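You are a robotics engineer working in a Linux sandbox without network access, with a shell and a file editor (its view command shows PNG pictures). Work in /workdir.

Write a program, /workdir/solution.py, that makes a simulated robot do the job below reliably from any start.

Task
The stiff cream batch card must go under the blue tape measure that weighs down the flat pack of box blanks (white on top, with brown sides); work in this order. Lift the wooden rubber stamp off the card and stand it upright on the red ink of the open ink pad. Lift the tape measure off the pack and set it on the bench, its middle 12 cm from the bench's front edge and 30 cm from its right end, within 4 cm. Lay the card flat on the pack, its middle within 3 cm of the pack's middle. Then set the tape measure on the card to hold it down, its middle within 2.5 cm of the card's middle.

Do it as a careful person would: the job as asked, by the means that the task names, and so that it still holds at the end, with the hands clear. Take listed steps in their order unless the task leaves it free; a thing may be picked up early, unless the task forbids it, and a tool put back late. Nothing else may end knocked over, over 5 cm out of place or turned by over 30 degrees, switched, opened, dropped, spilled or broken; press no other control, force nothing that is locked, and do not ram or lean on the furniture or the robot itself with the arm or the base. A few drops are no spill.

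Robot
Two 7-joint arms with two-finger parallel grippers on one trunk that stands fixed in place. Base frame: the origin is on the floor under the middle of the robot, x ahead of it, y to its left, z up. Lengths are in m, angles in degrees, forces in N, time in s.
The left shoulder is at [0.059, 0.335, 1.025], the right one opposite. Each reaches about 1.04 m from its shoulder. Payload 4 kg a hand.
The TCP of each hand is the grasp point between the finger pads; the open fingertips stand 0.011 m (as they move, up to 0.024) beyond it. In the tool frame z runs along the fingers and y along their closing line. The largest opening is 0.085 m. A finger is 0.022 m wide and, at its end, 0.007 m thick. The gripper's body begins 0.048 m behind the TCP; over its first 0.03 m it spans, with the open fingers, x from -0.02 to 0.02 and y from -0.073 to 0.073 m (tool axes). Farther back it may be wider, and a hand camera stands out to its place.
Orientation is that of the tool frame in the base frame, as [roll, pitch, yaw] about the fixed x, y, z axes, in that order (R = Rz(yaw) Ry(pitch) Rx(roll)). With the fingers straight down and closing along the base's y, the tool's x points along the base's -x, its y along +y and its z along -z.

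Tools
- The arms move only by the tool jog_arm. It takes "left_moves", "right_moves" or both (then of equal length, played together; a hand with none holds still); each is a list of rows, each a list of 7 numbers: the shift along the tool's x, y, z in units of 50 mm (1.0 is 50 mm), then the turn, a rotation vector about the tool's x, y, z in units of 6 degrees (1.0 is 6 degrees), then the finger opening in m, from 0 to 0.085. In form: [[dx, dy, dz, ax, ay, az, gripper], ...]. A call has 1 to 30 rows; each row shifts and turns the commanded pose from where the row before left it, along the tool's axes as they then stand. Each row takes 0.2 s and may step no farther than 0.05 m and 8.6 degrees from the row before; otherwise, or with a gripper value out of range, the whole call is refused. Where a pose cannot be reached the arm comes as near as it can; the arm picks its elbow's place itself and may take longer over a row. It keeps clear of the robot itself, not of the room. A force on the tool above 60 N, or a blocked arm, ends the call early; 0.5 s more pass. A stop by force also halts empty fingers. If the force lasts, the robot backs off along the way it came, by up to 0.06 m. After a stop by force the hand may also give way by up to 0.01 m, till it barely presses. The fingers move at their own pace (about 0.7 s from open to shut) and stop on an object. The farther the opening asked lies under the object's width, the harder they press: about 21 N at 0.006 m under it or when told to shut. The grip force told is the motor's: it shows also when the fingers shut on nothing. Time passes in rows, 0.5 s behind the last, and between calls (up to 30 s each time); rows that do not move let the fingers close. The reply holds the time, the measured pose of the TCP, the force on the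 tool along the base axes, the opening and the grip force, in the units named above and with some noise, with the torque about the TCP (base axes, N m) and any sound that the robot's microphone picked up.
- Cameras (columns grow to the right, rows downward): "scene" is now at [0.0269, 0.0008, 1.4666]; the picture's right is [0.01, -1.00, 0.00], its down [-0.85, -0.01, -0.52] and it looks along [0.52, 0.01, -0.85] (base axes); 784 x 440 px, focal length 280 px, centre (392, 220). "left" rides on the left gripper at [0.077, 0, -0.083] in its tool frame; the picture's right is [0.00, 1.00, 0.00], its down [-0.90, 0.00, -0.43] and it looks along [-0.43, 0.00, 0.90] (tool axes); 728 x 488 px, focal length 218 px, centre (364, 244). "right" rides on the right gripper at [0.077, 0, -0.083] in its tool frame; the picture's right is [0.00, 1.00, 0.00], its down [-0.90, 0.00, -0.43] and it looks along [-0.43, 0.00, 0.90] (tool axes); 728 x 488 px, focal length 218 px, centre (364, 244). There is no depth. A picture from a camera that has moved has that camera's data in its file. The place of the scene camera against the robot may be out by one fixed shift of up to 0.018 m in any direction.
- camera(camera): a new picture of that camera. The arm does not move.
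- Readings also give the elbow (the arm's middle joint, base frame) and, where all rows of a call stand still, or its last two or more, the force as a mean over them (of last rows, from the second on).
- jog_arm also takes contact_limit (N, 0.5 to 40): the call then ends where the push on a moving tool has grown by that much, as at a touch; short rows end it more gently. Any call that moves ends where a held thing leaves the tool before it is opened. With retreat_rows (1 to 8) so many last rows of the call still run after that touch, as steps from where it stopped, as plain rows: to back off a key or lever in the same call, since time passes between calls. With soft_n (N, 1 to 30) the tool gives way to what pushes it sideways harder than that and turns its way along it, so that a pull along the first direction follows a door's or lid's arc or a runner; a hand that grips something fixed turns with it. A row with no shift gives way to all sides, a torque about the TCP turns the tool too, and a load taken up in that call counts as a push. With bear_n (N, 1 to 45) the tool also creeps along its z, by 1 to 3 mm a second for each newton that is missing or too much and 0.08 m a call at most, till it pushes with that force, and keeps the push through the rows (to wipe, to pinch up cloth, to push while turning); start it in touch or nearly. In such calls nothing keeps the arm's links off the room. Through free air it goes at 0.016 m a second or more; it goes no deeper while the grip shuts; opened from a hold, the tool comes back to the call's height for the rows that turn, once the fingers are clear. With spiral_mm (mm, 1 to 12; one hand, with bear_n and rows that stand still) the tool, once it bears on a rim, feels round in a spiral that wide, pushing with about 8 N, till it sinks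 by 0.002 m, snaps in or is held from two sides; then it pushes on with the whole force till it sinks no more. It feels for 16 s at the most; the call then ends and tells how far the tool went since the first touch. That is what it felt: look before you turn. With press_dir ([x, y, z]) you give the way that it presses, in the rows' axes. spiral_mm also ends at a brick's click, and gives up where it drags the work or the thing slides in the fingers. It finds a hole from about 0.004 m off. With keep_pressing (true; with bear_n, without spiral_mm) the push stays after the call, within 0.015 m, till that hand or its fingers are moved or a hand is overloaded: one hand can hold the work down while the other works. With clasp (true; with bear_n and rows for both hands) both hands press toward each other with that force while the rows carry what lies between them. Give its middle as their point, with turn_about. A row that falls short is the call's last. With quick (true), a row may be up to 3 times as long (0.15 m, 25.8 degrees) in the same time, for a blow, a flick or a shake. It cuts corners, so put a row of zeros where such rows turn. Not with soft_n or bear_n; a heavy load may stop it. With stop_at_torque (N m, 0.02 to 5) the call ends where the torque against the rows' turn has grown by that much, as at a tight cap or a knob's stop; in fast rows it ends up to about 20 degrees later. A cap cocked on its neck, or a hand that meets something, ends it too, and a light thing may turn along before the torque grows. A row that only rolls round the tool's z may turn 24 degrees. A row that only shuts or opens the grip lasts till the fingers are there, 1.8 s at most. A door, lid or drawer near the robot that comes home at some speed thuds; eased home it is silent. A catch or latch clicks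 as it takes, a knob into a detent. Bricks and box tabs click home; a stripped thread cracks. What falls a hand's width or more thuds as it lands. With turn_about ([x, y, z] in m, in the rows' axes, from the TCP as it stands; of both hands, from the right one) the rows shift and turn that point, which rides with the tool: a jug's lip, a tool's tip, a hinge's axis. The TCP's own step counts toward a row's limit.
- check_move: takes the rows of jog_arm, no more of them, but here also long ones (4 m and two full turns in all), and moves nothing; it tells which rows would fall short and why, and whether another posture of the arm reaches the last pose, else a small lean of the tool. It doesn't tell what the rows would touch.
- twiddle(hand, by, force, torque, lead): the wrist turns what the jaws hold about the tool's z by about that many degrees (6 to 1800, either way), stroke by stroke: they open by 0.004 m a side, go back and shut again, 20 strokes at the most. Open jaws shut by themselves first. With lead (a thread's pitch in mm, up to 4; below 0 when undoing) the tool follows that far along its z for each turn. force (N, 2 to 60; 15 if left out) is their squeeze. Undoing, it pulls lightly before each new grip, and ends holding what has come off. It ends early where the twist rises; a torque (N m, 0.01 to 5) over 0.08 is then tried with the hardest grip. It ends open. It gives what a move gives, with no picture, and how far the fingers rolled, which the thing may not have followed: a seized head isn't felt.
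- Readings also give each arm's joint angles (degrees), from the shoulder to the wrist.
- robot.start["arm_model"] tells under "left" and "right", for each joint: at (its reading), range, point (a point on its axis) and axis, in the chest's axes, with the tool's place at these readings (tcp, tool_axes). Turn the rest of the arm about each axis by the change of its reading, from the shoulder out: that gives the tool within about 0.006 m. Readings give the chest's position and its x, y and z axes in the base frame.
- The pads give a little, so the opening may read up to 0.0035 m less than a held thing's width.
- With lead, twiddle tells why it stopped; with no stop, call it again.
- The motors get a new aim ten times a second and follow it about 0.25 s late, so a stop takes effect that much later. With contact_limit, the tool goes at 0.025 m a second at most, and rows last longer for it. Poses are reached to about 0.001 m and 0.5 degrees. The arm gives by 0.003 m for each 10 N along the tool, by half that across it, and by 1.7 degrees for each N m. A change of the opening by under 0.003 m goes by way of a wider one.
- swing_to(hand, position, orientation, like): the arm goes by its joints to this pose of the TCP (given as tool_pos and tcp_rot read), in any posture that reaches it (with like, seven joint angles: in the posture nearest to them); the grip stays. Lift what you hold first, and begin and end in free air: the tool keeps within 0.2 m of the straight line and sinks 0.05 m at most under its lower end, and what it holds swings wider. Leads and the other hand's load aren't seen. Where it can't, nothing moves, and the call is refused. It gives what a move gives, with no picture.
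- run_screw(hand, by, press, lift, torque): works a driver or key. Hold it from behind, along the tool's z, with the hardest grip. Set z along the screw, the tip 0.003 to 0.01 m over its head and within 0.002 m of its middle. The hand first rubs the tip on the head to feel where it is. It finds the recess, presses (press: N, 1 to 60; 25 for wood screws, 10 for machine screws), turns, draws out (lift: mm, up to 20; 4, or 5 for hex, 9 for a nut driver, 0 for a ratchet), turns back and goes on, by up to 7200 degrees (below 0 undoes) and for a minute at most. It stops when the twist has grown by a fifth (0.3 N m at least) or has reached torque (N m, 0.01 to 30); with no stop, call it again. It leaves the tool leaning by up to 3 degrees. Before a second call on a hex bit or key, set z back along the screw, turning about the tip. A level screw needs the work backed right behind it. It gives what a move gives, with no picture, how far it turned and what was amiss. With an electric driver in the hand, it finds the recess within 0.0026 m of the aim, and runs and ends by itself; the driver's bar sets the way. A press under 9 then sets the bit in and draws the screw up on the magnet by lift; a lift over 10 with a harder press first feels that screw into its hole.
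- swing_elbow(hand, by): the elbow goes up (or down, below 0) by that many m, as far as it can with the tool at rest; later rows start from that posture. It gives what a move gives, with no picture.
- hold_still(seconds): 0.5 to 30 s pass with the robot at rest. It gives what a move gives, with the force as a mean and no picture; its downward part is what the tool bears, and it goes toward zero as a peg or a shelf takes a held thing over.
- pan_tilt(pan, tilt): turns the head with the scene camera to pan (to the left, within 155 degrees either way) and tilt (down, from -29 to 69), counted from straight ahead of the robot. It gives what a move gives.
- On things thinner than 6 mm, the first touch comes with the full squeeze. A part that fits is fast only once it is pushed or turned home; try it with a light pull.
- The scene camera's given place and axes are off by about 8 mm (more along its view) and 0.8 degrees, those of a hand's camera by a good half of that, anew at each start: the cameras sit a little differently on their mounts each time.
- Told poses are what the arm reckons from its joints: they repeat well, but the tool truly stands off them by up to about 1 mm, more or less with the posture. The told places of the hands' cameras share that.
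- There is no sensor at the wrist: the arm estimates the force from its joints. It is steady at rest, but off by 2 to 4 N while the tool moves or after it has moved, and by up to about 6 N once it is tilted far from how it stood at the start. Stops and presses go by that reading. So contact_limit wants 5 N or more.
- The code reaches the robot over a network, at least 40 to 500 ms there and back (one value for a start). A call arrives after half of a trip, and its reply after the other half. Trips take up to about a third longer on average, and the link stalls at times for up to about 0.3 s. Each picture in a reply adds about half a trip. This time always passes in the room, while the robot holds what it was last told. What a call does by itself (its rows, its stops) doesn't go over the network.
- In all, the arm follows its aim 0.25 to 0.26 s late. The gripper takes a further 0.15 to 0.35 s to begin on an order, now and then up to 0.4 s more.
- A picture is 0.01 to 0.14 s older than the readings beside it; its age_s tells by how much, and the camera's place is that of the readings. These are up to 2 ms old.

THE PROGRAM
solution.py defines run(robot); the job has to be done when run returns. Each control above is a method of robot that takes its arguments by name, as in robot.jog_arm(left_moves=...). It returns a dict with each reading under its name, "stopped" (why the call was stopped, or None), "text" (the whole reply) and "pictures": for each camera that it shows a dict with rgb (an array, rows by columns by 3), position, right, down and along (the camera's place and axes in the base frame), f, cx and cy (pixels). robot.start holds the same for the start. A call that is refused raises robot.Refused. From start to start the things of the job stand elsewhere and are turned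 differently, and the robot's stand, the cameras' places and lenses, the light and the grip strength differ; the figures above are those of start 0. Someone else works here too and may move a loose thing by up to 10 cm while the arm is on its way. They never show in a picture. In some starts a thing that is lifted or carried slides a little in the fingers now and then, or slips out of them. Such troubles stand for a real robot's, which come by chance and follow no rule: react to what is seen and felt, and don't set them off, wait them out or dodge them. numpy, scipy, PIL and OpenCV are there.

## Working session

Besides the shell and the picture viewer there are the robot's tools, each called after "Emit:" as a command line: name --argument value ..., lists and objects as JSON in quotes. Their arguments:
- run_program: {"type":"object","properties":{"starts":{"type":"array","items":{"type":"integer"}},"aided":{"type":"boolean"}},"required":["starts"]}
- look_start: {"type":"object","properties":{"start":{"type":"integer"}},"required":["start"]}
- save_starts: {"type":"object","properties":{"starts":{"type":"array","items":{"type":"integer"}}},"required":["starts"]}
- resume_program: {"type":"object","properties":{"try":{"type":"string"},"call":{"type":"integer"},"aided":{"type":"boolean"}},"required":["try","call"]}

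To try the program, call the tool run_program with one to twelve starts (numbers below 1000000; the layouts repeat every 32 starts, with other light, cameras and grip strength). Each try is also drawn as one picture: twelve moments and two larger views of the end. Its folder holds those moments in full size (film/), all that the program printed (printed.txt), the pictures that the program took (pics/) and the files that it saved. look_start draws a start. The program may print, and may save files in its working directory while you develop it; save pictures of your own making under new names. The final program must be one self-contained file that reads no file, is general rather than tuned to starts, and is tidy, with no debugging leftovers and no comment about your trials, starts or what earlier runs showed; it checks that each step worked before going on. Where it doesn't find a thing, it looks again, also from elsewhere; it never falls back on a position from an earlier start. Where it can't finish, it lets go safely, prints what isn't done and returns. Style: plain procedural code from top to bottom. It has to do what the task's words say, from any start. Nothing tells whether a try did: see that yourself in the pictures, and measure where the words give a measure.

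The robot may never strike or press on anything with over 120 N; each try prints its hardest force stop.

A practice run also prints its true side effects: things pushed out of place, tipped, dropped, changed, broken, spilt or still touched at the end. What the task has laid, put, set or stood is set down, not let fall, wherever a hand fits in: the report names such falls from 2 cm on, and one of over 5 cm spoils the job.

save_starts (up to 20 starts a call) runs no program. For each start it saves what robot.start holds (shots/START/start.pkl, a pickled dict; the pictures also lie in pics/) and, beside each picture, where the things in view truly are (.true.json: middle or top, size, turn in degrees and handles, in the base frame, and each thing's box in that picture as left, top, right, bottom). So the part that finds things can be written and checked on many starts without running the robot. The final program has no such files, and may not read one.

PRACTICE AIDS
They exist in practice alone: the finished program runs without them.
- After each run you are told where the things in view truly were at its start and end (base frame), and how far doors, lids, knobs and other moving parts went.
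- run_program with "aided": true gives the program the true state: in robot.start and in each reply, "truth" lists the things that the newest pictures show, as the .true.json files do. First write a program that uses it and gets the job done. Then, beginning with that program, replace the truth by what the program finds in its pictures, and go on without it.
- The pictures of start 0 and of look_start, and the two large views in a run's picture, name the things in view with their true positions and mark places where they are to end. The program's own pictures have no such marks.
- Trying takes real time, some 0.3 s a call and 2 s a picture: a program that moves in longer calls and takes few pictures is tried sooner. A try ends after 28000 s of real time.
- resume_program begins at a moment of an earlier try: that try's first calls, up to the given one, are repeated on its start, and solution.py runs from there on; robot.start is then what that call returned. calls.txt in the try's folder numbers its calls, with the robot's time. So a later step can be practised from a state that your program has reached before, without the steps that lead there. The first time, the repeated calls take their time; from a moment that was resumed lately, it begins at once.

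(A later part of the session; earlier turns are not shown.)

```bash
cd /workdir && ls && cat build.sh && wc -l src/*.py && cat src/a_head.py src/b_see.py
```

```text
base.py
build.sh
cases.pkl
clean.py
cols.py
ev.sh
kin.py
mont.py
off.py
pics
resume.py
runs
shots
solution.py
src
start0
summ.py
t1.py
t10.py
t11.py
t12.py
t13.py
t14.py
t15.py
t16.py
t17.py
t2.py
t3.py
t4.py
t5.py
t6.py
t7.py
t8.py
t9.py
tr.sh
util.py
view
x1.py
x2.py
#!/bin/bash
cd /workdir
cat src/a_head.py src/b_see.py src/c_move.py src/d_survey.py src/e_carry.py src/f_card.py src/g_main.py > clean.py
if [ "$1" = final ]; then cp clean.py solution.py; else cat clean.py src/z_dev.py > solution.py; fi
python -c "import ast;ast.parse(open('solution.py').read())"; python -m pyflakes clean.py 2>/dev/null; wc -l clean.py
  161 src/a_head.py
  358 src/b_see.py
  192 src/c_move.py
  152 src/d_survey.py
  216 src/e_carry.py
  180 src/f_card.py
  102 src/g_main.py
   77 src/z_dev.py
 1438 total
"""Put the batch card under the tape measure that weighs down the pack of box blanks.

The two hand cameras find the things by fitting their outlines to the colours in the pictures.
The card is too thin to take from above, so it is pushed over the bench's edge and pinched there.
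Lengths are in m and angles in degrees. A hand's attitude is (yaw, pitch, roll): all zero with
the fingers down and closing along y; pitch leans them towards the yaw's heading.
"""
import cv2
import numpy as np
from scipy.optimize import least_squares
from scipy.spatial import cKDTree
from scipy.spatial.transform import Rotation

# The things: length, width, height.
SIZE = {
    "stamp": (0.062, 0.032, 0.078),
    "ink": (0.096, 0.058, 0.014),
    "tape": (0.070, 0.032, 0.067),
    "card": (0.127, 0.076, 0.0006),
    "pack": (0.151, 0.111, 0.040),
}
KNOB_HEIGHT = 0.062
USUAL_BENCH_HEIGHT = 0.78           # only the first guess; the cameras measure it
TAPE_SPOT = (0.12, 0.30)            # from the bench's front edge and from its right end

# The robot.
HANDS = ("left", "right")
SIDE = {"left": 1, "right": -1}
OTHER = {"left": "right", "right": "left"}
SHOULDER = {"left": np.array([0.059, 0.335, 1.025]), "right": np.array([0.059, -0.335, 1.025])}
HAND_LENGTH = 0.31                  # from the wrist joint to the TCP
ARM_REACH = 0.72                    # from the shoulder to the wrist joint
FINGER_HALF_WIDTH = 0.011
PARKED_POSTURE = (-29, 6, 13, 107, -45, 67, 100)        # joint angles: elbow up, wrist not flipped
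PINCH_POSTURE = (-20, 70, 0, 125, -95, 90, -60)         # joint angles: the right hand level and low
FINGERS_DOWN = np.diag([-1.0, 1.0, -1.0])
UP = np.array([0.0, 0.0, 1.0])


class GiveUp(Exception):
    """The job cannot be finished."""


# ---------------------------------------------------------------- geometry

def heading(yaw):
    return np.array([np.cos(np.radians(yaw)), np.sin(np.radians(yaw)), 0.0])


def turned(yaw):
    return np.column_stack([heading(yaw), heading(yaw + 90), UP])


def wrap(angle, period=360):
    return (angle + period / 2) % period - period / 2


def tool_axes(attitude):
    return Rotation.from_euler("ZYX", np.multiply(attitude, [1, -1, 1]), degrees=True).as_matrix() @ FINGERS_DOWN


def attitude_of(axes, near_yaw):
    yaw, pitch, roll = Rotation.from_matrix(axes @ FINGERS_DOWN).as_euler("ZYX", degrees=True)
    return np.array([near_yaw + wrap(yaw - near_yaw), -pitch, roll])


def in_frame(frame, point):
    """A point in the axes of a thing or of the bench; both have an origin "at" and a "yaw"."""
    return (point - frame["at"]) @ turned(frame["yaw"])


def from_frame(frame, point):
    return frame["at"] + np.asarray(point, float) @ turned(frame["yaw"]).T


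def distance(a, b):
    return float(np.linalg.norm((a - b)[:2]))


def slab(length, width, low, high):
    return np.array([[x * length / 2, y * width / 2, z] for z in (high, low)
                     for x, y in ((1, 1), (-1, 1), (-1, -1), (1, -1))])


def lathed(*profile):
    return np.array([radius * heading(a) + z * UP for z, radius in profile for a in range(0, 360, 30)])


def tape_case():
    length, width, height = SIZE["tape"]
    rim = [(length / 2 * c, height / 2 * (1 + s)) for c, s, _ in map(heading, range(0, 360, 20))]
    rim += [(0.031, 0.0), (-0.031, 0.0)]
    return np.array([[x, y, z] for x, z in rim for y in (0.001 - width / 2, width / 2 - 0.001)])


# Each thing as convex parts, standing on the origin with its length along x.
PARTS = {
    "stamp": [slab(0.060, 0.0285, 0.004, 0.016),
              lathed((0.016, 0.007), (0.038, 0.007)),
              lathed((0.038, 0.007), (0.053, 0.014), (0.063, 0.016), (0.071, 0.013), (0.077, 0.006))],
    "ink": [slab(*SIZE["ink"][:2], SIZE["ink"][2], SIZE["ink"][2])],
    "tape": [tape_case()],
    "card": [slab(*SIZE["card"][:2], 0.0, SIZE["card"][2])],
    "pack": [slab(*SIZE["pack"][:2], 0.0, SIZE["pack"][2])],
}


def placed(thing, points):
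    """Points of the upright thing where it is now. A lying thing has its top towards its -y."""
    points = np.asarray(points, float)
    if thing["lying"]:
        _, width, height = SIZE[thing["name"]]
        points = points[..., [0, 2, 1]] * [1, -1, 1] + [0, height / 2, width / 2]
    return from_frame(thing, points)


def extent(thing):
    length, width, height = SIZE[thing["name"]]
    return np.array([length, height, width] if thing["lying"] else [length, width, height])


def top_of(thing):
    return thing["at"][2] + extent(thing)[2]


def is_over(thing, point, margin=0.0):
    return bool(np.all(np.abs(in_frame(thing, point))[:2] <= extent(thing)[:2] / 2 + margin))


def rests_on(thing, support):
    return is_over(support, thing["at"]) and abs(thing["at"][2] - top_of(support)) < 0.005 and not thing["lying"]


def has_stayed(before, now, margin=0.012):
    return (now is not None and now["lying"] == before["lying"] and np.linalg.norm(now["at"] - before["at"]) < margin
            and abs(wrap(now["yaw"] - before["yaw"], 360 if now["lying"] else 180)) < 15)


def gap_to(thing, points):
    half = extent(thing) / 2
    return np.linalg.norm(np.maximum(np.abs(in_frame(thing, points) - half * UP) - half, 0.0), axis=-1)


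def tool_pose(readings, hand):
    axes = Rotation.from_euler("xyz", readings[hand + "_tcp_rot"], degrees=True).as_matrix()
    return np.array(readings[hand + "_tool_pos"]), axes


def tip_length(opening):
    """How far the fingertips stand beyond the TCP."""
    return np.interp(opening, [0.0, 0.05, 0.07, 0.085], [0.0237, 0.0205, 0.016, 0.011])


def hand_balls(opening):
    """Balls that cover the fingers, gripper, camera and wrist: x, y, z in the tool frame and radius."""
    balls = [(0, side * y, z, radius) for side in (1, -1) for y, z, radius in
             ((opening / 2 + 0.004, 0.010, 0.012), (opening / 2 + 0.010, -0.020, 0.017), (0.052, -0.062, 0.023))]
    balls += [(0, 0, z, 0.046) for z in (-0.095, -0.15, -0.2, -0.25, -0.3)]
    return np.array(balls + [(0.077, 0, -0.085, 0.03), (0.045, 0, -0.155, 0.045)])


# ---------------------------------------------------------------- pictures

def to_pixels(view, points):
    ahead = (points - view["eye"]) @ view["axes"].T
    return view["centre"] + view["f"] * ahead[..., :2] / np.maximum(ahead[..., 2:], 1e-3)


def sample(view, image, points):
    """What an image of this view holds at a grid of points in the room; zero outside the picture."""
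    pixels = np.clip(to_pixels(view, points), -9, 9999).astype(np.float32)
    return cv2.remap(image.astype(np.float32), pixels, None, cv2.INTER_LINEAR)


def grid_of(frame, xs, ys, z=0.0):
    return from_frame(frame, np.stack(np.broadcast_arrays(xs[:, None], ys[None, :], z), -1))


def colours(rgb, level):
    """Masks of the colours that matter; level is how bright the bench's green is."""
    hue, tint, bright = cv2.split(cv2.cvtColor(np.float32(rgb / 255), cv2.COLOR_RGB2HSV))
    lit, chroma = bright > 0.45 * level, tint * bright / level
    masks = {
        "green": (hue > 125) & (hue < 185) & (tint > 0.22) & lit,
        "white": (tint < 0.22) & (bright > min(1.02 * level, 0.85)),
        "wood": (hue > 18) & (hue < 62) & (tint > 0.22) & (chroma > 0.23),
        "red": ((hue < 16) | (hue > 340)) & (tint > 0.22) & (chroma > 0.28),
        "blue": (hue > 200) & (hue < 250) & (tint > 0.25) & lit,
    }
    masks["dark"] = ~np.any(list(masks.values()), axis=0) & ((tint < 0.4) | ~lit)
    return masks


def evidence(name, masks):
    """For each pixel 1 where it speaks for the thing, -1 where against, 0 where it may hide it."""
    green, white, wood, red, blue, dark = (masks[c] for c in ("green", "white", "wood", "red", "blue", "dark"))
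    own, hiding = {
        "stamp": (wood, dark),
        "ink": (red, wood),
        "tape": (blue | dark, np.zeros_like(red)),
        "card": (white, wood),
        "pack": (~(green | blue | dark), blue | dark),
    }[name]
    return np.where(own, 1, np.where(hiding, 0, -1)).astype(np.float32)


def unhidden(view, hand, readings):
    """The pixels that neither the camera's own fingers nor the other arm cover."""
    rows, columns = view["rgb"].shape[:2]
    seen = np.ones((rows, columns), np.uint8)
    gap = 965 * readings[hand + "_gripper_width"]
    tips, palm = 4 + gap / 6, 185 - 0.83 * gap
    finger = np.array([(gap - 16, tips), (gap + 32, tips), (gap + 70, 56), (gap + 150, 60), (columns, 400),
                       (0, 400), (0, palm), (gap - 16, palm)])
    for side in (1, -1):
        cv2.fillPoly(seen, [np.int32(view["centre"] + finger * [side, 1])], 0)
    tcp, axes = tool_pose(readings, OTHER[hand])
    wrist = tcp - HAND_LENGTH * axes[:, 2]
    balls = [(tcp + axes @ ball[:3], ball[3]) for ball in hand_balls(readings[OTHER[hand] + "_gripper_width"])]
    balls += [(point, 0.05) for point in np.linspace(wrist, readings[OTHER[hand] + "_elbow"], 9)]
    pixels = np.stack(np.meshgrid(np.arange(columns), np.arange(rows)), -1)
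    rays = np.dstack([(pixels - view["centre"]) / view["f"], np.ones((rows, columns))]) @ view["axes"]
    rays /= np.linalg.norm(rays, axis=2, keepdims=True)
    for point, radius in balls:
        offset = point - view["eye"]
        seen[rays @ offset > np.sqrt(max(offset @ offset - (radius + 0.004) ** 2, 0.0))] = 0
    return seen.astype(np.float32)


def mounted(view, error):
    """The view with its camera shifted and turned by the error of its mount."""
    eye, axes = view["told"]
    return dict(view, eye=eye + error[:3] @ axes, axes=Rotation.from_rotvec(error[3:]).as_matrix() @ axes)


def view_of(job, hand, picture):
    view = {"hand": hand, "rgb": picture["rgb"], "f": picture["f"],
            "centre": np.array([picture["cx"], picture["cy"]]) - 0.5,
            "told": (np.array(picture["position"]), np.array([picture[a] for a in ("right", "down", "along")]))}
    view = mounted(view, job["mount"][hand])
    green = colours(view["rgb"], 0.6)["green"]
    view["level"] = np.median(view["rgb"][green, 1]) / 255 if green.any() else 0.7
    view["masks"] = colours(cv2.GaussianBlur(view["rgb"], (0, 0), 0.7), view["level"])
    view["seen"] = unhidden(view, hand, job["readings"])
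    return view


def take_view(job, hand):
    return view_of(job, hand, job["robot"].camera(camera=hand)["pictures"][hand])


# ---------------------------------------------------------------- finding things

LIKENESS_NEEDED = 0.5
LIKENESS_SURE = 0.72
CARD_LIKENESS_ELSEWHERE = 0.8       # white boxes can pass for the card at less
PRINT_MATCH_NEEDED = 0.62         # where the card was last seen
PRINT_MATCH_SURE = 0.78
# A colour that the thing must show, and the least shares: of that colour, of green around it, of it in view.
TELLTALES = {
    "stamp": ("wood", 0.5, 0.0, 0.5),
    "ink": ("red", 0.5, 0.0, 0.35),
    "tape": ("blue", 0.008, 0.0, 0.5),
    "card": ("white", 0.5, 0.3, 0.35),
    "pack": ("white", 0.3, 0.5, 0.45),
}


def cut_out(view, name, parts):
    """An enlarged piece of the view around a thing's parts, or None if they are out of the picture."""
    pixels = to_pixels(view, np.vstack(parts))
    low, high = pixels.min(0), pixels.max(0)
    span = (high - low).max()
    if span > 600 or np.any(high < 0) or np.any(low > view["rgb"].shape[1::-1]):
        return None
    zoom = 130 / span
    corner = (low + high) / 2 - span
    warp = np.column_stack([np.eye(2), -corner]) * zoom
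    rgb = cv2.warpAffine(cv2.GaussianBlur(view["rgb"], (0, 0), 0.5), warp, (260, 260))
    seen = cv2.warpAffine(view["seen"], warp, (260, 260))
    masks = colours(rgb, view["level"])
    says = evidence(name, masks) * seen
    return dict(view, centre=(view["centre"] - corner) * zoom, f=view["f"] * zoom, masks=masks, seen=seen,
                says=says, soft=cv2.GaussianBlur(says, (0, 0), 1.5), weight=1 / np.sqrt(zoom))


def silhouette(piece, parts):
    mask = np.zeros(piece["seen"].shape, np.uint8)
    for part in parts:
        pixels = np.int32(np.clip(to_pixels(piece, part), -999, 1999) * 16)
        cv2.fillConvexPoly(mask, cv2.convexHull(pixels), 255, cv2.LINE_AA, 4)
    return mask


def parts_of(thing):
    return [placed(thing, part) for part in PARTS[thing["name"]]]


def overlap(pieces, parts):
    return sum(piece["weight"] * np.vdot(piece["soft"], silhouette(piece, parts)) for piece in pieces)


def likeness(pieces, thing):
    """How well the thing's outline is filled with its colours, less how far these go on around it."""
    colour, least_colour, least_green, least_in_view = TELLTALES[thing["name"]]
    inside, around, coloured, green, in_view = [], [], [], [], 0.0
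    for piece in pieces:
        away = cv2.distanceTransform(np.uint8(silhouette(piece, parts_of(thing)) < 128), cv2.DIST_L2, 3)
        body, ring = away == 0, (away > 4) & (away < 12) & (piece["seen"] > 0.5)
        speaking = body & (np.abs(piece["says"]) > 0.5)
        inside.append(piece["says"][speaking])
        coloured.append(piece["masks"][colour][speaking])
        around.append(piece["says"][ring] > 0)
        green.append(piece["masks"]["green"][ring])
        in_view = max(in_view, speaking.sum() / max(body.sum(), 1) if ring.any() else 0.0)
    if in_view < least_in_view:
        return 0.0
    inside, around, coloured, green = (np.concatenate(part).mean() for part in (inside, around, coloured, green))
    return float(inside - around) if coloured >= least_colour and green >= least_green else 0.0


def fit(views, thing, any_yaw=False):
    """The thing moved to where its outline best covers its colours, with its "likeness" there."""
    pieces = [piece for piece in (cut_out(view, thing["name"], parts_of(thing)) for view in views) if piece]
    if any_yaw:
        turns = range(0, 360 if thing["lying"] else 180, 15)
        thing = max((dict(thing, yaw=float(yaw)) for yaw in turns), key=lambda t: overlap(pieces, parts_of(t)))
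    shifts = [heading(a) for a in range(0, 360, 45)]
    best = overlap(pieces, parts_of(thing))
    area = sum(piece["weight"] * silhouette(piece, parts_of(thing)).sum() for piece in pieces)
    for step in (0.008, 0.004, 0.002, 0.001, 0.0005, 0.00025):
        share = step / SIZE[thing["name"]][0]
        for _ in range(8):
            tries = [dict(thing, at=thing["at"] + step * shift) for shift in shifts]
            tries += [dict(thing, yaw=thing["yaw"] + sign * np.degrees(2 * share)) for sign in (1, -1)]
            scores = [overlap(pieces, parts_of(t)) for t in tries]
            if max(scores) <= best + 0.03 * area * share:
                break
            best, thing = max(scores), tries[int(np.argmax(scores))]
    return dict(thing, likeness=likeness(pieces, thing))


def likely_places(views, bench, name, height):
    """Places on the bench where a patch of about the thing's size and colour shows at this height."""
    cell = 0.004
    points = grid_of(bench, np.arange(-0.06, 0.56, cell), np.arange(0.0, 1.25, cell), height)
    own = seen = 0.0
    for view in views:
        says = evidence(name, view["masks"]) > 0
        if name == "tape":
            says = says * 0.5 + view["masks"]["blue"]
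        own = own + sample(view, says * view["seen"], points)
        seen = seen + sample(view, view["seen"], points)
    own = own / np.maximum(seen, 1.0)
    size = np.sqrt(SIZE[name][0] * SIZE[name][1]) / cell
    patch = cv2.GaussianBlur(own, (0, 0), 0.3 * size) - cv2.GaussianBlur(own, (0, 0), 0.6 * size)
    patch[:int(0.06 / cell)] = 0
    peaks = np.argwhere((patch == cv2.dilate(patch, np.ones((9, 9)))) & (patch > 0.06))
    return [points[i, j] for i, j in sorted(peaks, key=lambda p: -patch[p[0], p[1]])[:6]]


def supports(job, name):
    """What the thing may rest on besides the bench."""
    names = {"stamp": ("ink", "pack"), "tape": ("pack", "ink")}.get(name, ())
    return [job["things"][n] for n in names if n in job["things"]]


def support_under(job, name, point):
    return next((thing for thing in supports(job, name) if is_over(thing, point, 0.004)), None)


def floor_under(job, name, point):
    support = support_under(job, name, point)
    return top_of(support) if support else job["bench"]["at"][2]


def guesses(job, views, name):
    """All the places and ways in which the thing may rest, the last known one first."""
    bench = job["bench"]
    if name in job["things"]:
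        known = job["things"][name]
        yield dict(known, at=np.array([*known["at"][:2], floor_under(job, name, known["at"])])), False
    for support in [None] + supports(job, name):
        floor = top_of(support) if support else bench["at"][2]
        middle = floor - bench["at"][2] + SIZE[name][2] * (0.3 if name == "stamp" else 0.7)
        for place in likely_places(views, bench, name, middle):
            if support is None or is_over(support, place, 0.03):
                for lying in (False, True) if name in ("stamp", "tape") else (False,):
                    yield {"name": name, "at": np.array([*place[:2], floor]), "yaw": 0.0, "lying": lying}, True


def is_in_view(view, thing):
    return sample(view, view["seen"], np.vstack(parts_of(thing))[None]).min() > 0.5


def has_room(job, thing):
    """Whether its middle is over the bench, at a place where nothing else is known to stand."""
    pack = job["things"].get("pack")
    under_pack = thing["name"] == "card" and pack is not None and is_over(pack, thing["at"], 0.03)
    in_clutter = job["clutter"].query(thing["at"] + 0.03 * UP)[0] < 0.012
    return in_frame(job["bench"], thing["at"])[0] > 0 and not under_pack and not in_clutter


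def candidates(job, views, name):
    """The guesses that hold up when fitted, each with whether it is new."""
    for guess, is_new in guesses(job, views, name):
        thing = fit(views, guess, is_new)
        if thing["likeness"] > 0.2 and (is_new or distance(thing["at"], guess["at"]) > 0.005):
            thing = fit(views, thing, is_new)
        rests = abs(thing["at"][2] - floor_under(job, name, thing["at"])) < 0.002
        whole = not is_new or any(is_in_view(view, thing) for view in views)
        if rests and whole and thing["likeness"] > LIKENESS_NEEDED and has_room(job, thing):
            yield thing, is_new


def search(job, views, name, needed_elsewhere=LIKENESS_NEEDED):
    """The best candidate, or None; the nearer to where the thing was last seen, the more it counts."""
    best, best_score = None, 0.0
    for thing, is_new in candidates(job, views, name):
        if not is_new and thing["likeness"] > max(LIKENESS_SURE, needed_elsewhere):
            return thing
        away = distance(thing["at"], job["things"].get(name, thing)["at"])
        score = thing["likeness"] - LIKENESS_NEEDED + (0.0 if is_new else 0.12) - 2 * max(away - 0.13, 0.0)
        if score > best_score and (away < 0.012 or thing["likeness"] > needed_elsewhere):
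            best, best_score = thing, score
    return best


def print_on(view, frame, half_length, half_width):
    """Level pictures, a pixel to the millimetre, of dark strokes on white paper, of that paper and of colours."""
    points = grid_of(frame, *(np.arange(-half, half + 1) / 1000 for half in (half_length, half_width)))
    grey = sample(view, view["rgb"].min(2) * view["seen"], points)
    paper = cv2.morphologyEx(grey, cv2.MORPH_CLOSE, np.ones((7, 7), np.uint8))
    bare = cv2.erode(np.float32(paper > 0.65 * np.percentile(paper, 95)), np.ones((5, 5), np.uint8))
    strokes = np.clip(0.95 - grey / np.maximum(paper, 1), 0.0, 0.4) * bare
    coloured = sample(view, (view["masks"]["green"] | view["masks"]["red"]) * view["seen"], points)
    return cv2.GaussianBlur(strokes, (0, 0), 1.0), bare, coloured


def match_print(job, view):
    """The best place on the pack for the card's print, or None."""
    pack, pattern = job["things"]["pack"], job["print"]
    top = dict(pack, at=pack["at"] + SIZE["pack"][2] * UP)
    seen = print_on(view, top, 150, 150)
    whole, sheet = np.sum(pattern ** 2), np.ones_like(pattern)
    best, best_score = None, 0.0
    for turn in np.arange(0, 360, 1.5):
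        warp = cv2.getRotationMatrix2D((150, 150), -turn, 1)
        strokes, bare, coloured = (cv2.warpAffine(image, warp, image.shape) for image in seen)
        expected = np.maximum(cv2.matchTemplate(bare, pattern ** 2, cv2.TM_CCORR), 0.5 * whole)
        present = cv2.matchTemplate(strokes ** 2, sheet, cv2.TM_CCORR) + 0.02 * whole
        scores = cv2.matchTemplate(strokes, pattern, cv2.TM_CCORR) / np.sqrt(expected * present)
        scores *= np.minimum(2 * cv2.matchTemplate(bare, sheet, cv2.TM_CCORR) / sheet.size, 1.0)
        scores -= 6 * cv2.matchTemplate(coloured, sheet, cv2.TM_CCORR) / sheet.size
        offset = np.unravel_index(scores.argmax(), scores.shape) - (np.array(scores.shape) - 1) / 2
        at = from_frame(dict(top, yaw=pack["yaw"] + turn), [*offset / 1000, 0.0])
        if scores.max() > best_score and is_over(pack, at):
            best_score = scores.max()
            best = {"name": "card", "at": at, "yaw": pack["yaw"] + turn, "lying": False, "likeness": best_score}
    return best


def card_on_pack(job, views):
    """The card found by its print, since its outline is lost against the pack's white; or None."""
    before = job["things"]["card"]
    matches = [card for card in (match_print(job, view) for view in views) if card
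               and card["likeness"] > (PRINT_MATCH_NEEDED if has_stayed(before, card) else PRINT_MATCH_SURE)]
    return max(matches, key=lambda card: card["likeness"], default=None)


def card_is_lifted(job):
    return job["things"]["card"]["at"][2] > job["bench"]["at"][2] + 0.02


def sight(job, views, name):
    """Note where the views show the thing, and return it; or None if they do not."""
    if name != "card" or job["print"] is None:
        thing = search(job, views, name)
    elif card_is_lifted(job):
        thing = card_on_pack(job, views) or search(job, views, name, CARD_LIKENESS_ELSEWHERE)
    else:
        thing = search(job, views, name, CARD_LIKENESS_ELSEWHERE) or card_on_pack(job, views)
    if thing:
        job["things"][name] = thing
    return thing


def edge_line(inside, seen, across, along):
    """The straight edge where the green begins in the columns of a grid: its offset and slope."""
    solid = cv2.erode(np.uint8(inside > 0.5), np.ones((6, 1), np.uint8), anchor=(0, 0))
    first = solid.argmax(0)
    columns = np.flatnonzero((first > 4) & (seen[first - 4, np.arange(len(along))] > 0.99))
    if len(columns) < 20:
        return None
    places, offsets = along[columns], across[first[columns]] - (across[1] - across[0]) / 2
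    slopes = np.linspace(-0.3, 0.3, 121)
    misses = offsets - slopes[:, None] * places
    misses = np.abs(misses - np.median(misses, axis=1, keepdims=True))
    straight = misses[np.argmax((misses < 0.003).sum(1))] < 0.004
    return np.polyfit(places[straight], offsets[straight], 1)[::-1] if straight.sum() >= 20 else None


def find_bench(views, height):
    """The frame of the bench's top: origin at the front right corner, x to the back, y to the left."""
    xs, ys = np.arange(0.25, 0.95, 0.0015), np.arange(-0.95, 0.6, 0.0015)
    points = grid_of({"at": height * UP, "yaw": 0.0}, xs, ys)
    seen = sum(sample(view, view["seen"], points) for view in views)
    green = sum(sample(view, view["masks"]["green"] * view["seen"], points) for view in views) / np.maximum(seen, 1)
    front = edge_line(green, seen, xs, ys)
    if front is None:
        return None
    near = (xs > front[0] + 0.01) & (xs < front[0] + 0.22)
    end = edge_line(green[near].T, seen[near].T, ys, xs[near])
    if end is None:
        return None
    x = (front[0] + front[1] * end[0]) / (1 - front[1] * end[1])
    return {"at": np.array([x, end[0] + end[1] * x, height]), "yaw": -np.degrees(np.arctan(front[1]))}
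```

```bash
cd /workdir && cat src/c_move.py src/d_survey.py
```

```text
# ---------------------------------------------------------------- moving

def tcp_of(job, hand):
    return np.array(job["readings"][hand + "_tool_pos"])


def wrist_offset(hand, tcp, attitude):
    return tcp - HAND_LENGTH * tool_axes(attitude)[:, 2] - SHOULDER[hand]


def within_reach(hand, tcp, attitude):
    """The TCP drawn towards the shoulder as far as the arm's length calls for."""
    offset = wrist_offset(hand, tcp, attitude)
    level = np.linalg.norm(offset[:2])
    spare = np.sqrt(max((ARM_REACH - 0.005) ** 2 - offset[2] ** 2, 0.0)) - level
    return tcp + min(spare, 0.0) * np.array([*offset[:2], 0.0]) / level


def steps_along(job, hand, path, step, turn):
    """Short steps from where the hand is through a path of (TCP, attitude) pairs."""
    poses = [(tcp_of(job, hand), job["attitude"][hand])]
    for tcp, attitude in path:
        from_tcp, from_attitude = poses[-1]
        count = int(max(np.linalg.norm(tcp - from_tcp) / step, np.linalg.norm(attitude - from_attitude) / turn)) + 1
        poses += list(zip(np.linspace(from_tcp, tcp, count + 1), np.linspace(from_attitude, attitude, count + 1)))[1:]
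    return poses


def rows_of(poses, opening):
    rows = []
    for (tcp, attitude), (next_tcp, next_attitude) in zip(poses, poses[1:]):
        axes = tool_axes(attitude)
        turn = Rotation.from_matrix(axes.T @ tool_axes(next_attitude)).as_rotvec(degrees=True)
        rows.append([*((next_tcp - tcp) @ axes / 0.05).tolist(), *(turn / 6).tolist(), float(opening)])
    return rows


def play(job, hand, poses, **options):
    """Jog through the poses. Returns why the robot stopped early, or None."""
    rows = rows_of(poses, job["opening"][hand])
    for first in range(0, len(rows), 30):
        part = rows[first:first + 30]
        job["readings"] = job["robot"].jog_arm(**{hand + "_moves": part}, **options)
        midway_yaw = poses[first + len(part) // 2][1][0]
        job["attitude"][hand] = attitude_of(tool_pose(job["readings"], hand)[1], midway_yaw)
        if job["readings"]["stopped"]:
            return job["readings"]["stopped"]
    return None


def move(job, hand, tcp, attitude=None, step=0.03, turn=6.0, **options):
    attitude = job["attitude"][hand] if attitude is None else np.array(attitude, float)
    return play(job, hand, steps_along(job, hand, [(tcp, attitude)], step, turn), **options)


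def is_at(job, hand, tcp, attitude, tolerance=0.004):
    return (np.linalg.norm(tcp_of(job, hand) - tcp) < tolerance
            and np.abs(job["attitude"][hand] - attitude).max() < 3)


def can_follow(job, hand, path):
    poses = steps_along(job, hand, path, 0.2, 40.0)
    try:
        reply = job["robot"].check_move(**{hand + "_moves": rows_of(poses, job["opening"][hand])})
    except job["robot"].Refused:
        return False
    return "every row is in reach" in reply["text"]


def set_fingers(job, hand, opening):
    """Open or shut the fingers and return how far apart they then are."""
    job["opening"][hand] = opening
    play(job, hand, [(tcp_of(job, hand), job["attitude"][hand])] * 6)
    return job["readings"][hand + "_gripper_width"]


def route(job, hand, tcp, attitude):
    """A path to the pose that stays above what stands on the bench."""
    clear = job["bench"]["at"][2] + 0.19
    ends = [(tcp_of(job, hand), job["attitude"][hand]), (tcp, np.array(attitude, float))]
    if distance(ends[0][0], tcp) < 0.04 and np.abs(ends[0][1] - ends[1][1]).max() < 20:
        return ends[1:]
    raised = [(within_reach(hand, point + max(clear - point[2], 0.0) * UP, angles), angles) for point, angles in ends]
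    return raised + ends[1:]


def travel(job, hand, tcp, attitude):
    """Take the empty hand to a pose. Returns whether it got there."""
    poses = steps_along(job, hand, route(job, hand, tcp, attitude), 0.036, 7.5)
    poses[1:-1] = [(within_reach(hand, point, angles), angles) for point, angles in poses[1:-1]]
    steps = steps_along(job, hand, poses[1:], 0.048, 8.4)
    if play(job, hand, steps) is None and not is_at(job, hand, tcp, attitude, 0.002):
        move(job, hand, tcp, attitude)
    return is_at(job, hand, tcp, attitude)


def swing(job, hand, tcp, attitude, posture):
    """Go by the joints, in the posture nearest to the one given. Returns whether the hand got there."""
    angles = Rotation.from_matrix(tool_axes(attitude)).as_euler("xyz", degrees=True)
    try:
        job["readings"] = job["robot"].swing_to(hand=hand, position=tcp.tolist(), orientation=angles.tolist(),
                                                like=list(posture))
    except job["robot"].Refused:
        return False
    job["attitude"][hand] = attitude_of(tool_pose(job["readings"], hand)[1], attitude[0])
    return is_at(job, hand, tcp, attitude, 0.01)


def facing(hand, bearing, lean):
    """The attitude with the fingers leaning towards a bearing and the camera above them."""
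    return np.array([bearing + 180.0 * SIDE[hand], -lean, 0.0])


def bearing_to(hand, point):
    offset = point - SHOULDER[hand]
    return np.degrees(np.arctan2(offset[1], offset[0]))


def easy_attitude(hand, tcp, axes):
    """The attitude of these tool axes, with its yaw in the range that the wrist can roll through."""
    return attitude_of(axes, bearing_to(hand, tcp) + 170 * SIDE[hand])


def backed_off(point, attitude, gap):
    return point - gap * tool_axes(attitude)[:, 2]


def is_contorted(job, hand):
    """Whether the hand lies on its side or the wrist has flipped over, which leaves it little room to turn."""
    joints = job["readings"][hand + "_joint angles"]
    return abs(job["attitude"][hand][2]) > 45 or joints[5] < 0 or abs(joints[4]) > 120


def stand_by(job, hand):
    """Park the hand high on its own side, where its camera watches the other hand's work."""
    post = np.array([0.47, 0.42 * SIDE[hand], job["bench"]["at"][2] + 0.3])
    attitude = facing(hand, -40 * SIDE[hand], 40)
    job["opening"][hand] = 0.085
    if abs(job["attitude"][hand][2]) < 45 and not is_at(job, hand, post, attitude, 0.02):
        travel(job, hand, post, attitude)
    if is_contorted(job, hand) or not is_at(job, hand, post, attitude, 0.02):
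        if tcp_of(job, hand)[2] < post[2] - 0.13:
            move(job, hand, np.array([*tcp_of(job, hand)[:2], post[2] - 0.1]))
        swing(job, hand, post, attitude, PARKED_POSTURE)


# ---------------------------------------------------------------- choosing how to move

MOST_COST = 8.0                     # a dearer way would brush against something


def crowding(job, poses, balls, handled=None):
    """A cost for how near the balls, which ride with the tool, come to the bench and to what stands on it."""
    tcps, attitudes = (np.array(column) for column in zip(*poses))
    centres = tcps[:, None] + balls[:, :3] @ tool_axes(attitudes).transpose(0, 2, 1)
    gaps = [gap_to(thing, centres) for name, thing in job["things"].items() if name not in (handled, "card")]
    gaps += [centres[..., 2] - job["bench"]["at"][2] + 0.008]
    gaps += [job["clutter"].query(centres, distance_upper_bound=0.07)[0]]
    return 60 * np.maximum(0.015 + balls[:, 3] - np.min(gaps, axis=1), 0.0).sum()


def strain(hand, poses):
    """A cost for how far the poses stretch the arm, roll the wrist and lean the hand."""
    wrists = np.array([wrist_offset(hand, tcp, attitude) for tcp, attitude in poses])
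    yaws, pitches, _ = np.transpose([attitude for _, attitude in poses])
    reach = np.linalg.norm(wrists, axis=1).max()
    roll = np.abs(yaws - np.degrees(np.arctan2(wrists[:, 1], wrists[:, 0])) - 180 * SIDE[hand]).max()
    if reach > ARM_REACH:
        return np.inf
    return 12 * max(reach - 0.65, 0.0) + (roll / 150) ** 2 + np.abs(pitches).max() / 80


def choose(job, options):
    """The cheapest option whose hand can follow its path, with the other hand parked; or None.

    A way that has been tried before at the same place costs more.
    """
    def cost(option):
        tcp, attitude = option["path"][1]
        return option["cost"] + sum(distance(tcp, tried_tcp) < 0.012 and np.abs(attitude - tried_attitude).max() < 15
                                    for tried_tcp, tried_attitude in job["tried"])

    for option in sorted(options, key=cost)[:40]:
        hand, path = option["hand"], option["path"]
        if option["cost"] < MOST_COST:
            stand_by(job, OTHER[hand])
            if can_follow(job, hand, route(job, hand, *path[0]) + path[1:]):
                job["tried"].append(path[1])
                return option
    return None


# ---------------------------------------------------------------- looking around

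OVERVIEWS = ((0.2, 0, 35), (0.25, 25, 40), (0.3, -25, 25))      # the hands' y, bearing and lean
CALIBRATION_LOOKS = ((-60, 15), (60, 30), (150, 0))             # swing about the place and lean
CLOSE_LOOKS = ((0, 20), (60, 30), (-50, 20), (20, 10), (100, 15), (-20, 25), (45, 20))
BENEATH = {"stamp": ("ink",), "card": ("pack",), "tape": ("pack", "card")}


def overview(job, y, bearing, lean):
    """A view of the whole bench from each hand."""
    for hand in HANDS:
        job["opening"][hand] = 0.085
        tcp = np.array([0.47, y * SIDE[hand], job["bench"]["at"][2] + 0.32])
        travel(job, hand, tcp, facing(hand, bearing * SIDE[hand], lean))
    return [take_view(job, hand) for hand in HANDS]


def hover_over(job, hand, point, swing_by, lean, least_gap=0.2):
    """Point the fingers at a place from some way off, so that the camera sees it ahead of them."""
    attitude = facing(hand, bearing_to(hand, point) - swing_by * SIDE[hand], lean)
    for gap in np.arange(least_gap, 0.35, 0.02):
        tcp = within_reach(hand, backed_off(point, attitude, gap), attitude)
        if crowding(job, [(tcp, attitude)], hand_balls(0.085)) == 0:
            break
    job["opening"][hand] = 0.085
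    travel(job, hand, tcp, attitude)


def have_moved(job, *names):
    """A last look with both hands where they are. Only a clear change is noted and counts."""
    views = [take_view(job, hand) for hand in HANDS] if names else []
    moved = False
    for name in names:
        before = job["things"][name]
        now = sight(job, views, name)
        if now is None or now["likeness"] < LIKENESS_SURE or has_stayed(before, now):
            job["things"][name] = before
        else:
            moved = True
    return moved


def find(job, name):
    """Look at the thing and at what it rests on, from ever new sides until a look bears out the one before."""
    things, views = job["things"], []
    for attempt, (swing_by, lean) in enumerate(CLOSE_LOOKS):
        before = things[name]
        names = [n for n in BENEATH.get(name, ()) if distance(things[n]["at"], before["at"]) < 0.15] + [name]
        hand = sorted(HANDS, key=lambda h: distance(SHOULDER[h], before["at"]))[attempt in (3, 5)]
        reading_print = "card" in names and card_is_lifted(job)
        stand_by(job, OTHER[hand])
        hover_over(job, hand, before["at"], swing_by, lean, 0.12 if reading_print else 0.2)
        views = [take_view(job, hand)] + views[:1]
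        missing = [n for n in names if not sight(job, views, n)]
        if not missing and has_stayed(before, things[name], 0.02):
            return views[0]
        if missing and attempt in (2, 4):
            stand_by(job, hand)
            wide_views = overview(job, *OVERVIEWS[attempt // 4])
            for n in missing:
                sight(job, wide_views, n)
    raise GiveUp("cannot see the " + (missing or names)[-1])


def adjust_cameras(job, sightings):
    """Solve for the errors of the camera mounts and the bench's height.

    Each sighting is a view, a thing's name and the pixel of its middle. Returns the share of them that agree.
    """
    names = sorted({name for _, name, _ in sightings})

    def misses(x):
        places = {name: np.array([*x[13 + 2 * i:15 + 2 * i], x[12] + SIZE[name][2]]) for i, name in enumerate(names)}
        errors = dict(zip(HANDS, x[:12].reshape(2, 6)))
        seen = [to_pixels(mounted(view, errors[view["hand"]]), places[name]) - pixel for view, name, pixel in sightings]
        return np.concatenate(seen + [0.5 * x[:12] / np.tile([0.004] * 3 + [0.007] * 3, 2)])

    guess = np.concatenate([np.zeros(12), job["bench"]["at"][2:]] + [job["things"][name]["at"][:2] for name in names])
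    rough = least_squares(misses, guess, loss="soft_l1", f_scale=0.7, x_scale=0.005)
    solved = least_squares(misses, rough.x, loss="cauchy", f_scale=1.0, x_scale=0.005)
    job["mount"] = dict(zip(HANDS, solved.x[:12].reshape(2, 6)))
    rise = (solved.x[12] - job["bench"]["at"][2]) * UP
    for frame in [job["bench"], *job["things"].values()]:
        frame["at"] = frame["at"] + rise
    return np.mean(np.linalg.norm(solved.fun[:-12].reshape(-1, 2), axis=1) < 2.5)


def calibrate(job, views):
    """Correct the cameras by seeing the same things from several sides. Returns all the views, corrected."""
    things = job["things"]
    for hand, neighbour in (("left", "pack"), ("right", "ink")):
        stand_by(job, OTHER[hand])
        for swing_by, lean in CALIBRATION_LOOKS:
            hover_over(job, hand, 0.7 * things["card"]["at"] + 0.3 * things[neighbour]["at"], swing_by, lean, 0.22)
            views = views + [take_view(job, hand)]
    fits = [(view, fit([view], things[name])) for view in views for name in ("card", "pack", "ink")]
    sightings = [(view, thing["name"], to_pixels(view, thing["at"] + SIZE[thing["name"]][2] * UP))
                 for view, thing in fits if thing["likeness"] > LIKENESS_SURE]
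    agreeing = adjust_cameras(job, sightings) if len(sightings) >= 12 else 0.0
    return [mounted(view, job["mount"][view["hand"]]) for view in views], agreeing > 0.8


def map_clutter(job, views):
    """Points that fill whatever else stands on the bench: where no view sees through to the green."""
    open_pixels = []
    for view in views:
        known = silhouette(view, [part for thing in job["things"].values() for part in parts_of(thing)])
        open_pixels.append((view["masks"]["green"] | (cv2.dilate(known, np.ones((7, 7))) > 0)) * view["seen"])
    solid, points = True, [np.zeros(3)]
    for z in np.arange(0.005, 0.27, 0.01):
        grid = grid_of(job["bench"], np.arange(0.03, 0.6, 0.01), np.arange(0.02, 1.2, 0.01), z)
        times_seen = sum(sample(view, view["seen"], grid) > 0.99 for view in views)
        seen_through = sum(sample(view, image, grid) > 0.5 for view, image in zip(views, open_pixels))
        solid = solid & (times_seen >= 2) & (seen_through == 0)
        points += list(grid[solid])
    job["clutter"] = cKDTree(points)


def seen_by_both(job, views, name):
    """The thing where two cameras that are not yet corrected roughly agree on it, or None."""
    best, best_score = None, 2.2 * LIKENESS_NEEDED
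    for view, other in (views, views[::-1]):
        for thing, _ in candidates(job, [view], name):
            again = fit([other], thing)
            if distance(again["at"], thing["at"]) < 0.03 and thing["likeness"] + again["likeness"] > best_score:
                best, best_score = thing, thing["likeness"] + again["likeness"]
    return best


def survey(job):
    """Find the bench and the things, correct the cameras and map what else stands there."""
    for pose in OVERVIEWS + OVERVIEWS[:1]:
        job["things"] = {}
        views = overview(job, *pose)
        bench = find_bench(views, job["bench"]["at"][2])
        if bench is None:
            continue
        job["bench"] = bench
        for name in ("pack", "ink", "card"):
            if thing := seen_by_both(job, views, name):
                job["things"][name] = thing
        if len(job["things"]) < 3:
            continue
        views, consistent = calibrate(job, views)
        job["bench"] = find_bench(views, job["bench"]["at"][2]) or bench
        if consistent and all(sight(job, views, name) for name in ("pack", "ink", "card", "stamp", "tape")):
            map_clutter(job, views)
            return
        stand_by(job, "right")
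    raise GiveUp("cannot make out the bench and the things on it")
```

```bash
cd /workdir && cat src/e_carry.py
```

```text
# ---------------------------------------------------------------- moving the stamp and the tape measure

LIFT = 0.025
SLIDE_NOTICED = 0.012


def grips_of(thing):
    """The ways to hold the thing: TCP and attitude in its upright frame, its width there and a cost."""
    name = thing["name"]
    length, width, height = SIZE[name]
    if thing["lying"]:
        middle, across = (KNOB_HEIGHT, width) if name == "stamp" else (height / 2, length)
        return [{"point": backed_off(middle * UP, attitude, 0.016), "attitude": attitude, "width": across, "cost": 0.0}
                for attitude in ((90, -45, 0), (-90, 45, 0))]
    if name == "stamp":
        ways = [(KNOB_HEIGHT, yaw, width, 0.0) for yaw in range(0, 360, 15)]
    else:
        ways = [(0.04, yaw, length if yaw % 180 else width, 1.5 if yaw % 180 else 0.0) for yaw in range(0, 360, 90)]
    return [{"point": z * UP, "attitude": (yaw, -lean, 0), "width": across, "cost": cost}
            for z, yaw, across, cost in ways for lean in (10, 20, 30, 40, 50)]


def opening_for(grip):
    return min(grip["width"] + 0.038, 0.085)


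def hand_pose(hand, thing, grip):
    thing_axes = (placed(thing, np.eye(3)) - placed(thing, np.zeros(3))).T
    tcp = placed(thing, grip["point"])
    return tcp, easy_attitude(hand, tcp, thing_axes @ tool_axes(grip["attitude"]))


def loaded_balls(grip):
    """The balls of the hand and of the thing that it holds."""
    load = np.array([(-0.016, 0, 0.02), (0.016, 0, 0.02), (-0.014, 0, 0.048), (0.014, 0, 0.048)])
    load = (load - grip["point"]) @ tool_axes(grip["attitude"])
    return np.vstack([hand_balls(opening_for(grip)), np.column_stack([load, [0.02] * 4])])


def way_in(pose):
    return [(backed_off(*pose, 0.1), pose[1]), pose]


def way_down(pose, rise):
    """Short of the goal, from where the camera sees it past the load; over the goal; on it."""
    tcp, attitude = pose
    return [(tcp + rise * UP + 0.08 * heading(attitude[0]), attitude), (tcp + rise * UP, attitude), pose]


def plan_transfer(job, name, goals):
    """The hand and the grip that suit both where the thing is and where it is to go."""
    options = []
    for hand in HANDS:
        for grip in grips_of(job["things"][name]):
            taking = way_in(hand_pose(hand, job["things"][name], grip))
            if not np.isfinite(strain(hand, taking)):
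                continue
            cost = grip["cost"] + crowding(job, taking, hand_balls(opening_for(grip)), name)
            for goal in goals:
                putting = way_down(hand_pose(hand, goal, grip), LIFT)
                turn = abs(putting[0][1][0] - taking[0][1][0])
                total = cost + goal["cost"] + strain(hand, taking + putting) + turn / 300
                if np.isfinite(total):
                    total += crowding(job, putting, loaded_balls(grip), name)
                    options.append({"cost": total, "hand": hand, "grip": grip, "path": taking + putting})
    return choose(job, options)


def holds(job, hand, grip):
    return abs(job["readings"][hand + "_gripper_width"] - grip["width"]) < 0.012


def let_go(job, hand, opening=0.07):
    set_fingers(job, hand, opening)
    move(job, hand, backed_off(tcp_of(job, hand), job["attitude"][hand], 0.08))


def pick_up(job, hand, name, grip):
    """Look once more from just short of the thing, then grip it. Returns whether it is held."""
    before = job["things"][name]
    job["opening"][hand] = 0.085
    if not travel(job, hand, *way_in(hand_pose(hand, before, grip))[0]):
        return False
    thing = sight(job, [take_view(job, hand)], name)
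    if not has_stayed(before, thing):
        return False
    thing["yaw"] = before["yaw"] + wrap(thing["yaw"] - before["yaw"], 180)
    tcp, attitude = hand_pose(hand, thing, grip)
    job["opening"][hand] = opening_for(grip)
    move(job, hand, backed_off(tcp, attitude, 0.055), attitude, step=0.008)
    if not have_moved(job, name):
        move(job, hand, tcp, attitude, step=0.005, contact_limit=9)
    if is_at(job, hand, tcp, attitude, 0.006):
        set_fingers(job, hand, 0.0)
        if holds(job, hand, grip):
            return True
    let_go(job, hand, opening_for(grip))
    return False


def plan_carry(job, hand, name, grip, goals, first_lift):
    """The lowest clear way from where the thing is held to one of the goals."""
    here, attitude = tcp_of(job, hand), job["attitude"][hand]
    options = []
    for goal in goals:
        pose = hand_pose(hand, goal, grip)
        for rise in LIFT + np.array([0.0, 0.03, 0.07, 0.12]):
            start = np.array([*here[:2], max(here[2] + first_lift, pose[0][2] + rise)])
            path = [(start, attitude)] + way_down(pose, rise)
            cost = goal["cost"] + strain(hand, path) + abs(pose[1][0] - attitude[0]) / 300 + 6 * rise
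            if cost < MOST_COST:
                cost += crowding(job, steps_along(job, hand, path, 0.03, 15.0)[1:-1], loaded_balls(grip), name)
            if cost < MOST_COST:
                options.append({"cost": cost, "hand": hand, "path": path, "goal": goal})
    options.sort(key=lambda option: option["cost"])
    return next((option for option in options[:20] if can_follow(job, hand, option["path"])), None)


def slide_of(job, hand, name, grip):
    """How far the held thing has slid down in the fingers, going by its outline between them."""
    tcp, axes = tool_pose(job["readings"], hand)
    parts = [tcp + (part - grip["point"]) @ tool_axes(grip["attitude"]) @ axes.T for part in PARTS[name]]
    pieces = [cut_out(take_view(job, hand), name, parts)]
    ahead = heading(job["attitude"][hand][0])
    shifts = [forth * ahead - down * UP for down in np.arange(0, 0.051, 0.005) for forth in np.arange(-3, 4) * 0.004]
    return -max(shifts, key=lambda shift: overlap(pieces, [part + shift for part in parts]))[2]


def follow(job, hand, name, grip, path):
    """Carry the thing along the path in short stages. Returns whether it came through sitting as it was gripped.

    If it slides, the hand rises by as much and the grip is corrected.
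    """
    poses = steps_along(job, hand, path, 0.014, 5.0)
    for first in range(0, len(poses) - 1, 3):
        if play(job, hand, poses[first:first + 4]) or not holds(job, hand, grip):
            return False
        slide = slide_of(job, hand, name, grip)
        if slide > SLIDE_NOTICED:
            thing_axes = tool_pose(job["readings"], hand)[1] @ tool_axes(grip["attitude"]).T
            grip["point"] = grip["point"] + slide * UP @ thing_axes
            move(job, hand, tcp_of(job, hand) + slide * UP, step=0.012)
            return False
    return True


def carry(job, hand, name, grip, goals_of, watched):
    """Bring the held thing over a goal, checking on the way that the goal is still there. Returns the goal."""
    first_lift = LIFT + (0.06 if job["things"][name]["lying"] else 0.0)
    for _ in range(6):
        plan = holds(job, hand, grip) and plan_carry(job, hand, name, grip, goals_of(job), first_lift)
        if not plan:
            break
        first_lift = 0.0
        if not follow(job, hand, name, grip, plan["path"][:2]):
            continue
        views = [take_view(job, hand)]
        for other in watched:
            sight(job, views, other)
        goal = min(goals_of(job), key=lambda g: distance(g["at"], plan["goal"]["at"])
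                   + abs(wrap(g["yaw"] - plan["goal"]["yaw"])) / 1000)
        tcp, attitude = hand_pose(hand, goal, grip)
        attitude[0] = job["attitude"][hand][0] + wrap(attitude[0] - job["attitude"][hand][0])
        over = np.array([*tcp[:2], plan["path"][2][0][2]])
        if (has_stayed(plan["goal"], goal) and follow(job, hand, name, grip, [(over, attitude)])
                and not have_moved(job, *watched)):
            return goal
    return None


def touch_down(job, hand, lowest):
    """Lower the hand until it, or what it holds, rests on something."""
    for _ in range(4):
        start = tcp_of(job, hand)
        move(job, hand, np.array([*start[:2], lowest]), step=0.002, contact_limit=5)
        if start[2] - tcp_of(job, hand)[2] < 0.003:
            break


def transfer(job, name, places_of, watched):
    """One try at setting the thing on one of its places, or else upright where it is; ends with a look at it."""
    thing = job["things"][name]
    retreats = [upright_at(name, thing["at"], thing["yaw"] + turn, 4.0) for turn in range(0, 360, 45)]
    plan = plan_transfer(job, name, places_of(job) + (retreats if thing["lying"] else []))
    if plan and pick_up(job, plan["hand"], name, plan["grip"]):
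        hand, grip = plan["hand"], plan["grip"]
        goal = carry(job, hand, name, grip, lambda job: places_of(job) + retreats, watched)
        if holds(job, hand, grip):
            touch_down(job, hand, job["bench"]["at"][2] + 0.02)
        job["things"][name] = goal or dict(thing, at=tcp_of(job, hand) - grip["point"][2] * UP)
        let_go(job, hand, opening_for(grip))
    find(job, name)


def upright_at(name, at, yaw, cost=0.0):
    return {"name": name, "at": at, "yaw": yaw, "lying": False, "cost": cost}


def places_on_ink(job):
    ink = job["things"]["ink"]
    return [upright_at("stamp", ink["at"] + SIZE["ink"][2] * UP, ink["yaw"] + turn) for turn in (0, 180)]


def places_aside(job):
    spot = from_frame(job["bench"], [*TAPE_SPOT, 0.0])
    shifts = [np.zeros(3)] + [0.018 * heading(a) for a in range(0, 360, 90)]
    return [upright_at("tape", spot + shift, yaw, 30 * np.linalg.norm(shift))
            for shift in shifts for yaw in range(0, 360, 30)]


def places_on_card(job):
    card = job["things"]["card"]
    turns = range(0, 360, 30) if rests_on(card, job["things"]["pack"]) else ()
    return [upright_at("tape", card["at"], card["yaw"] + turn, abs(wrap(turn, 180)) / 150) for turn in turns]
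```

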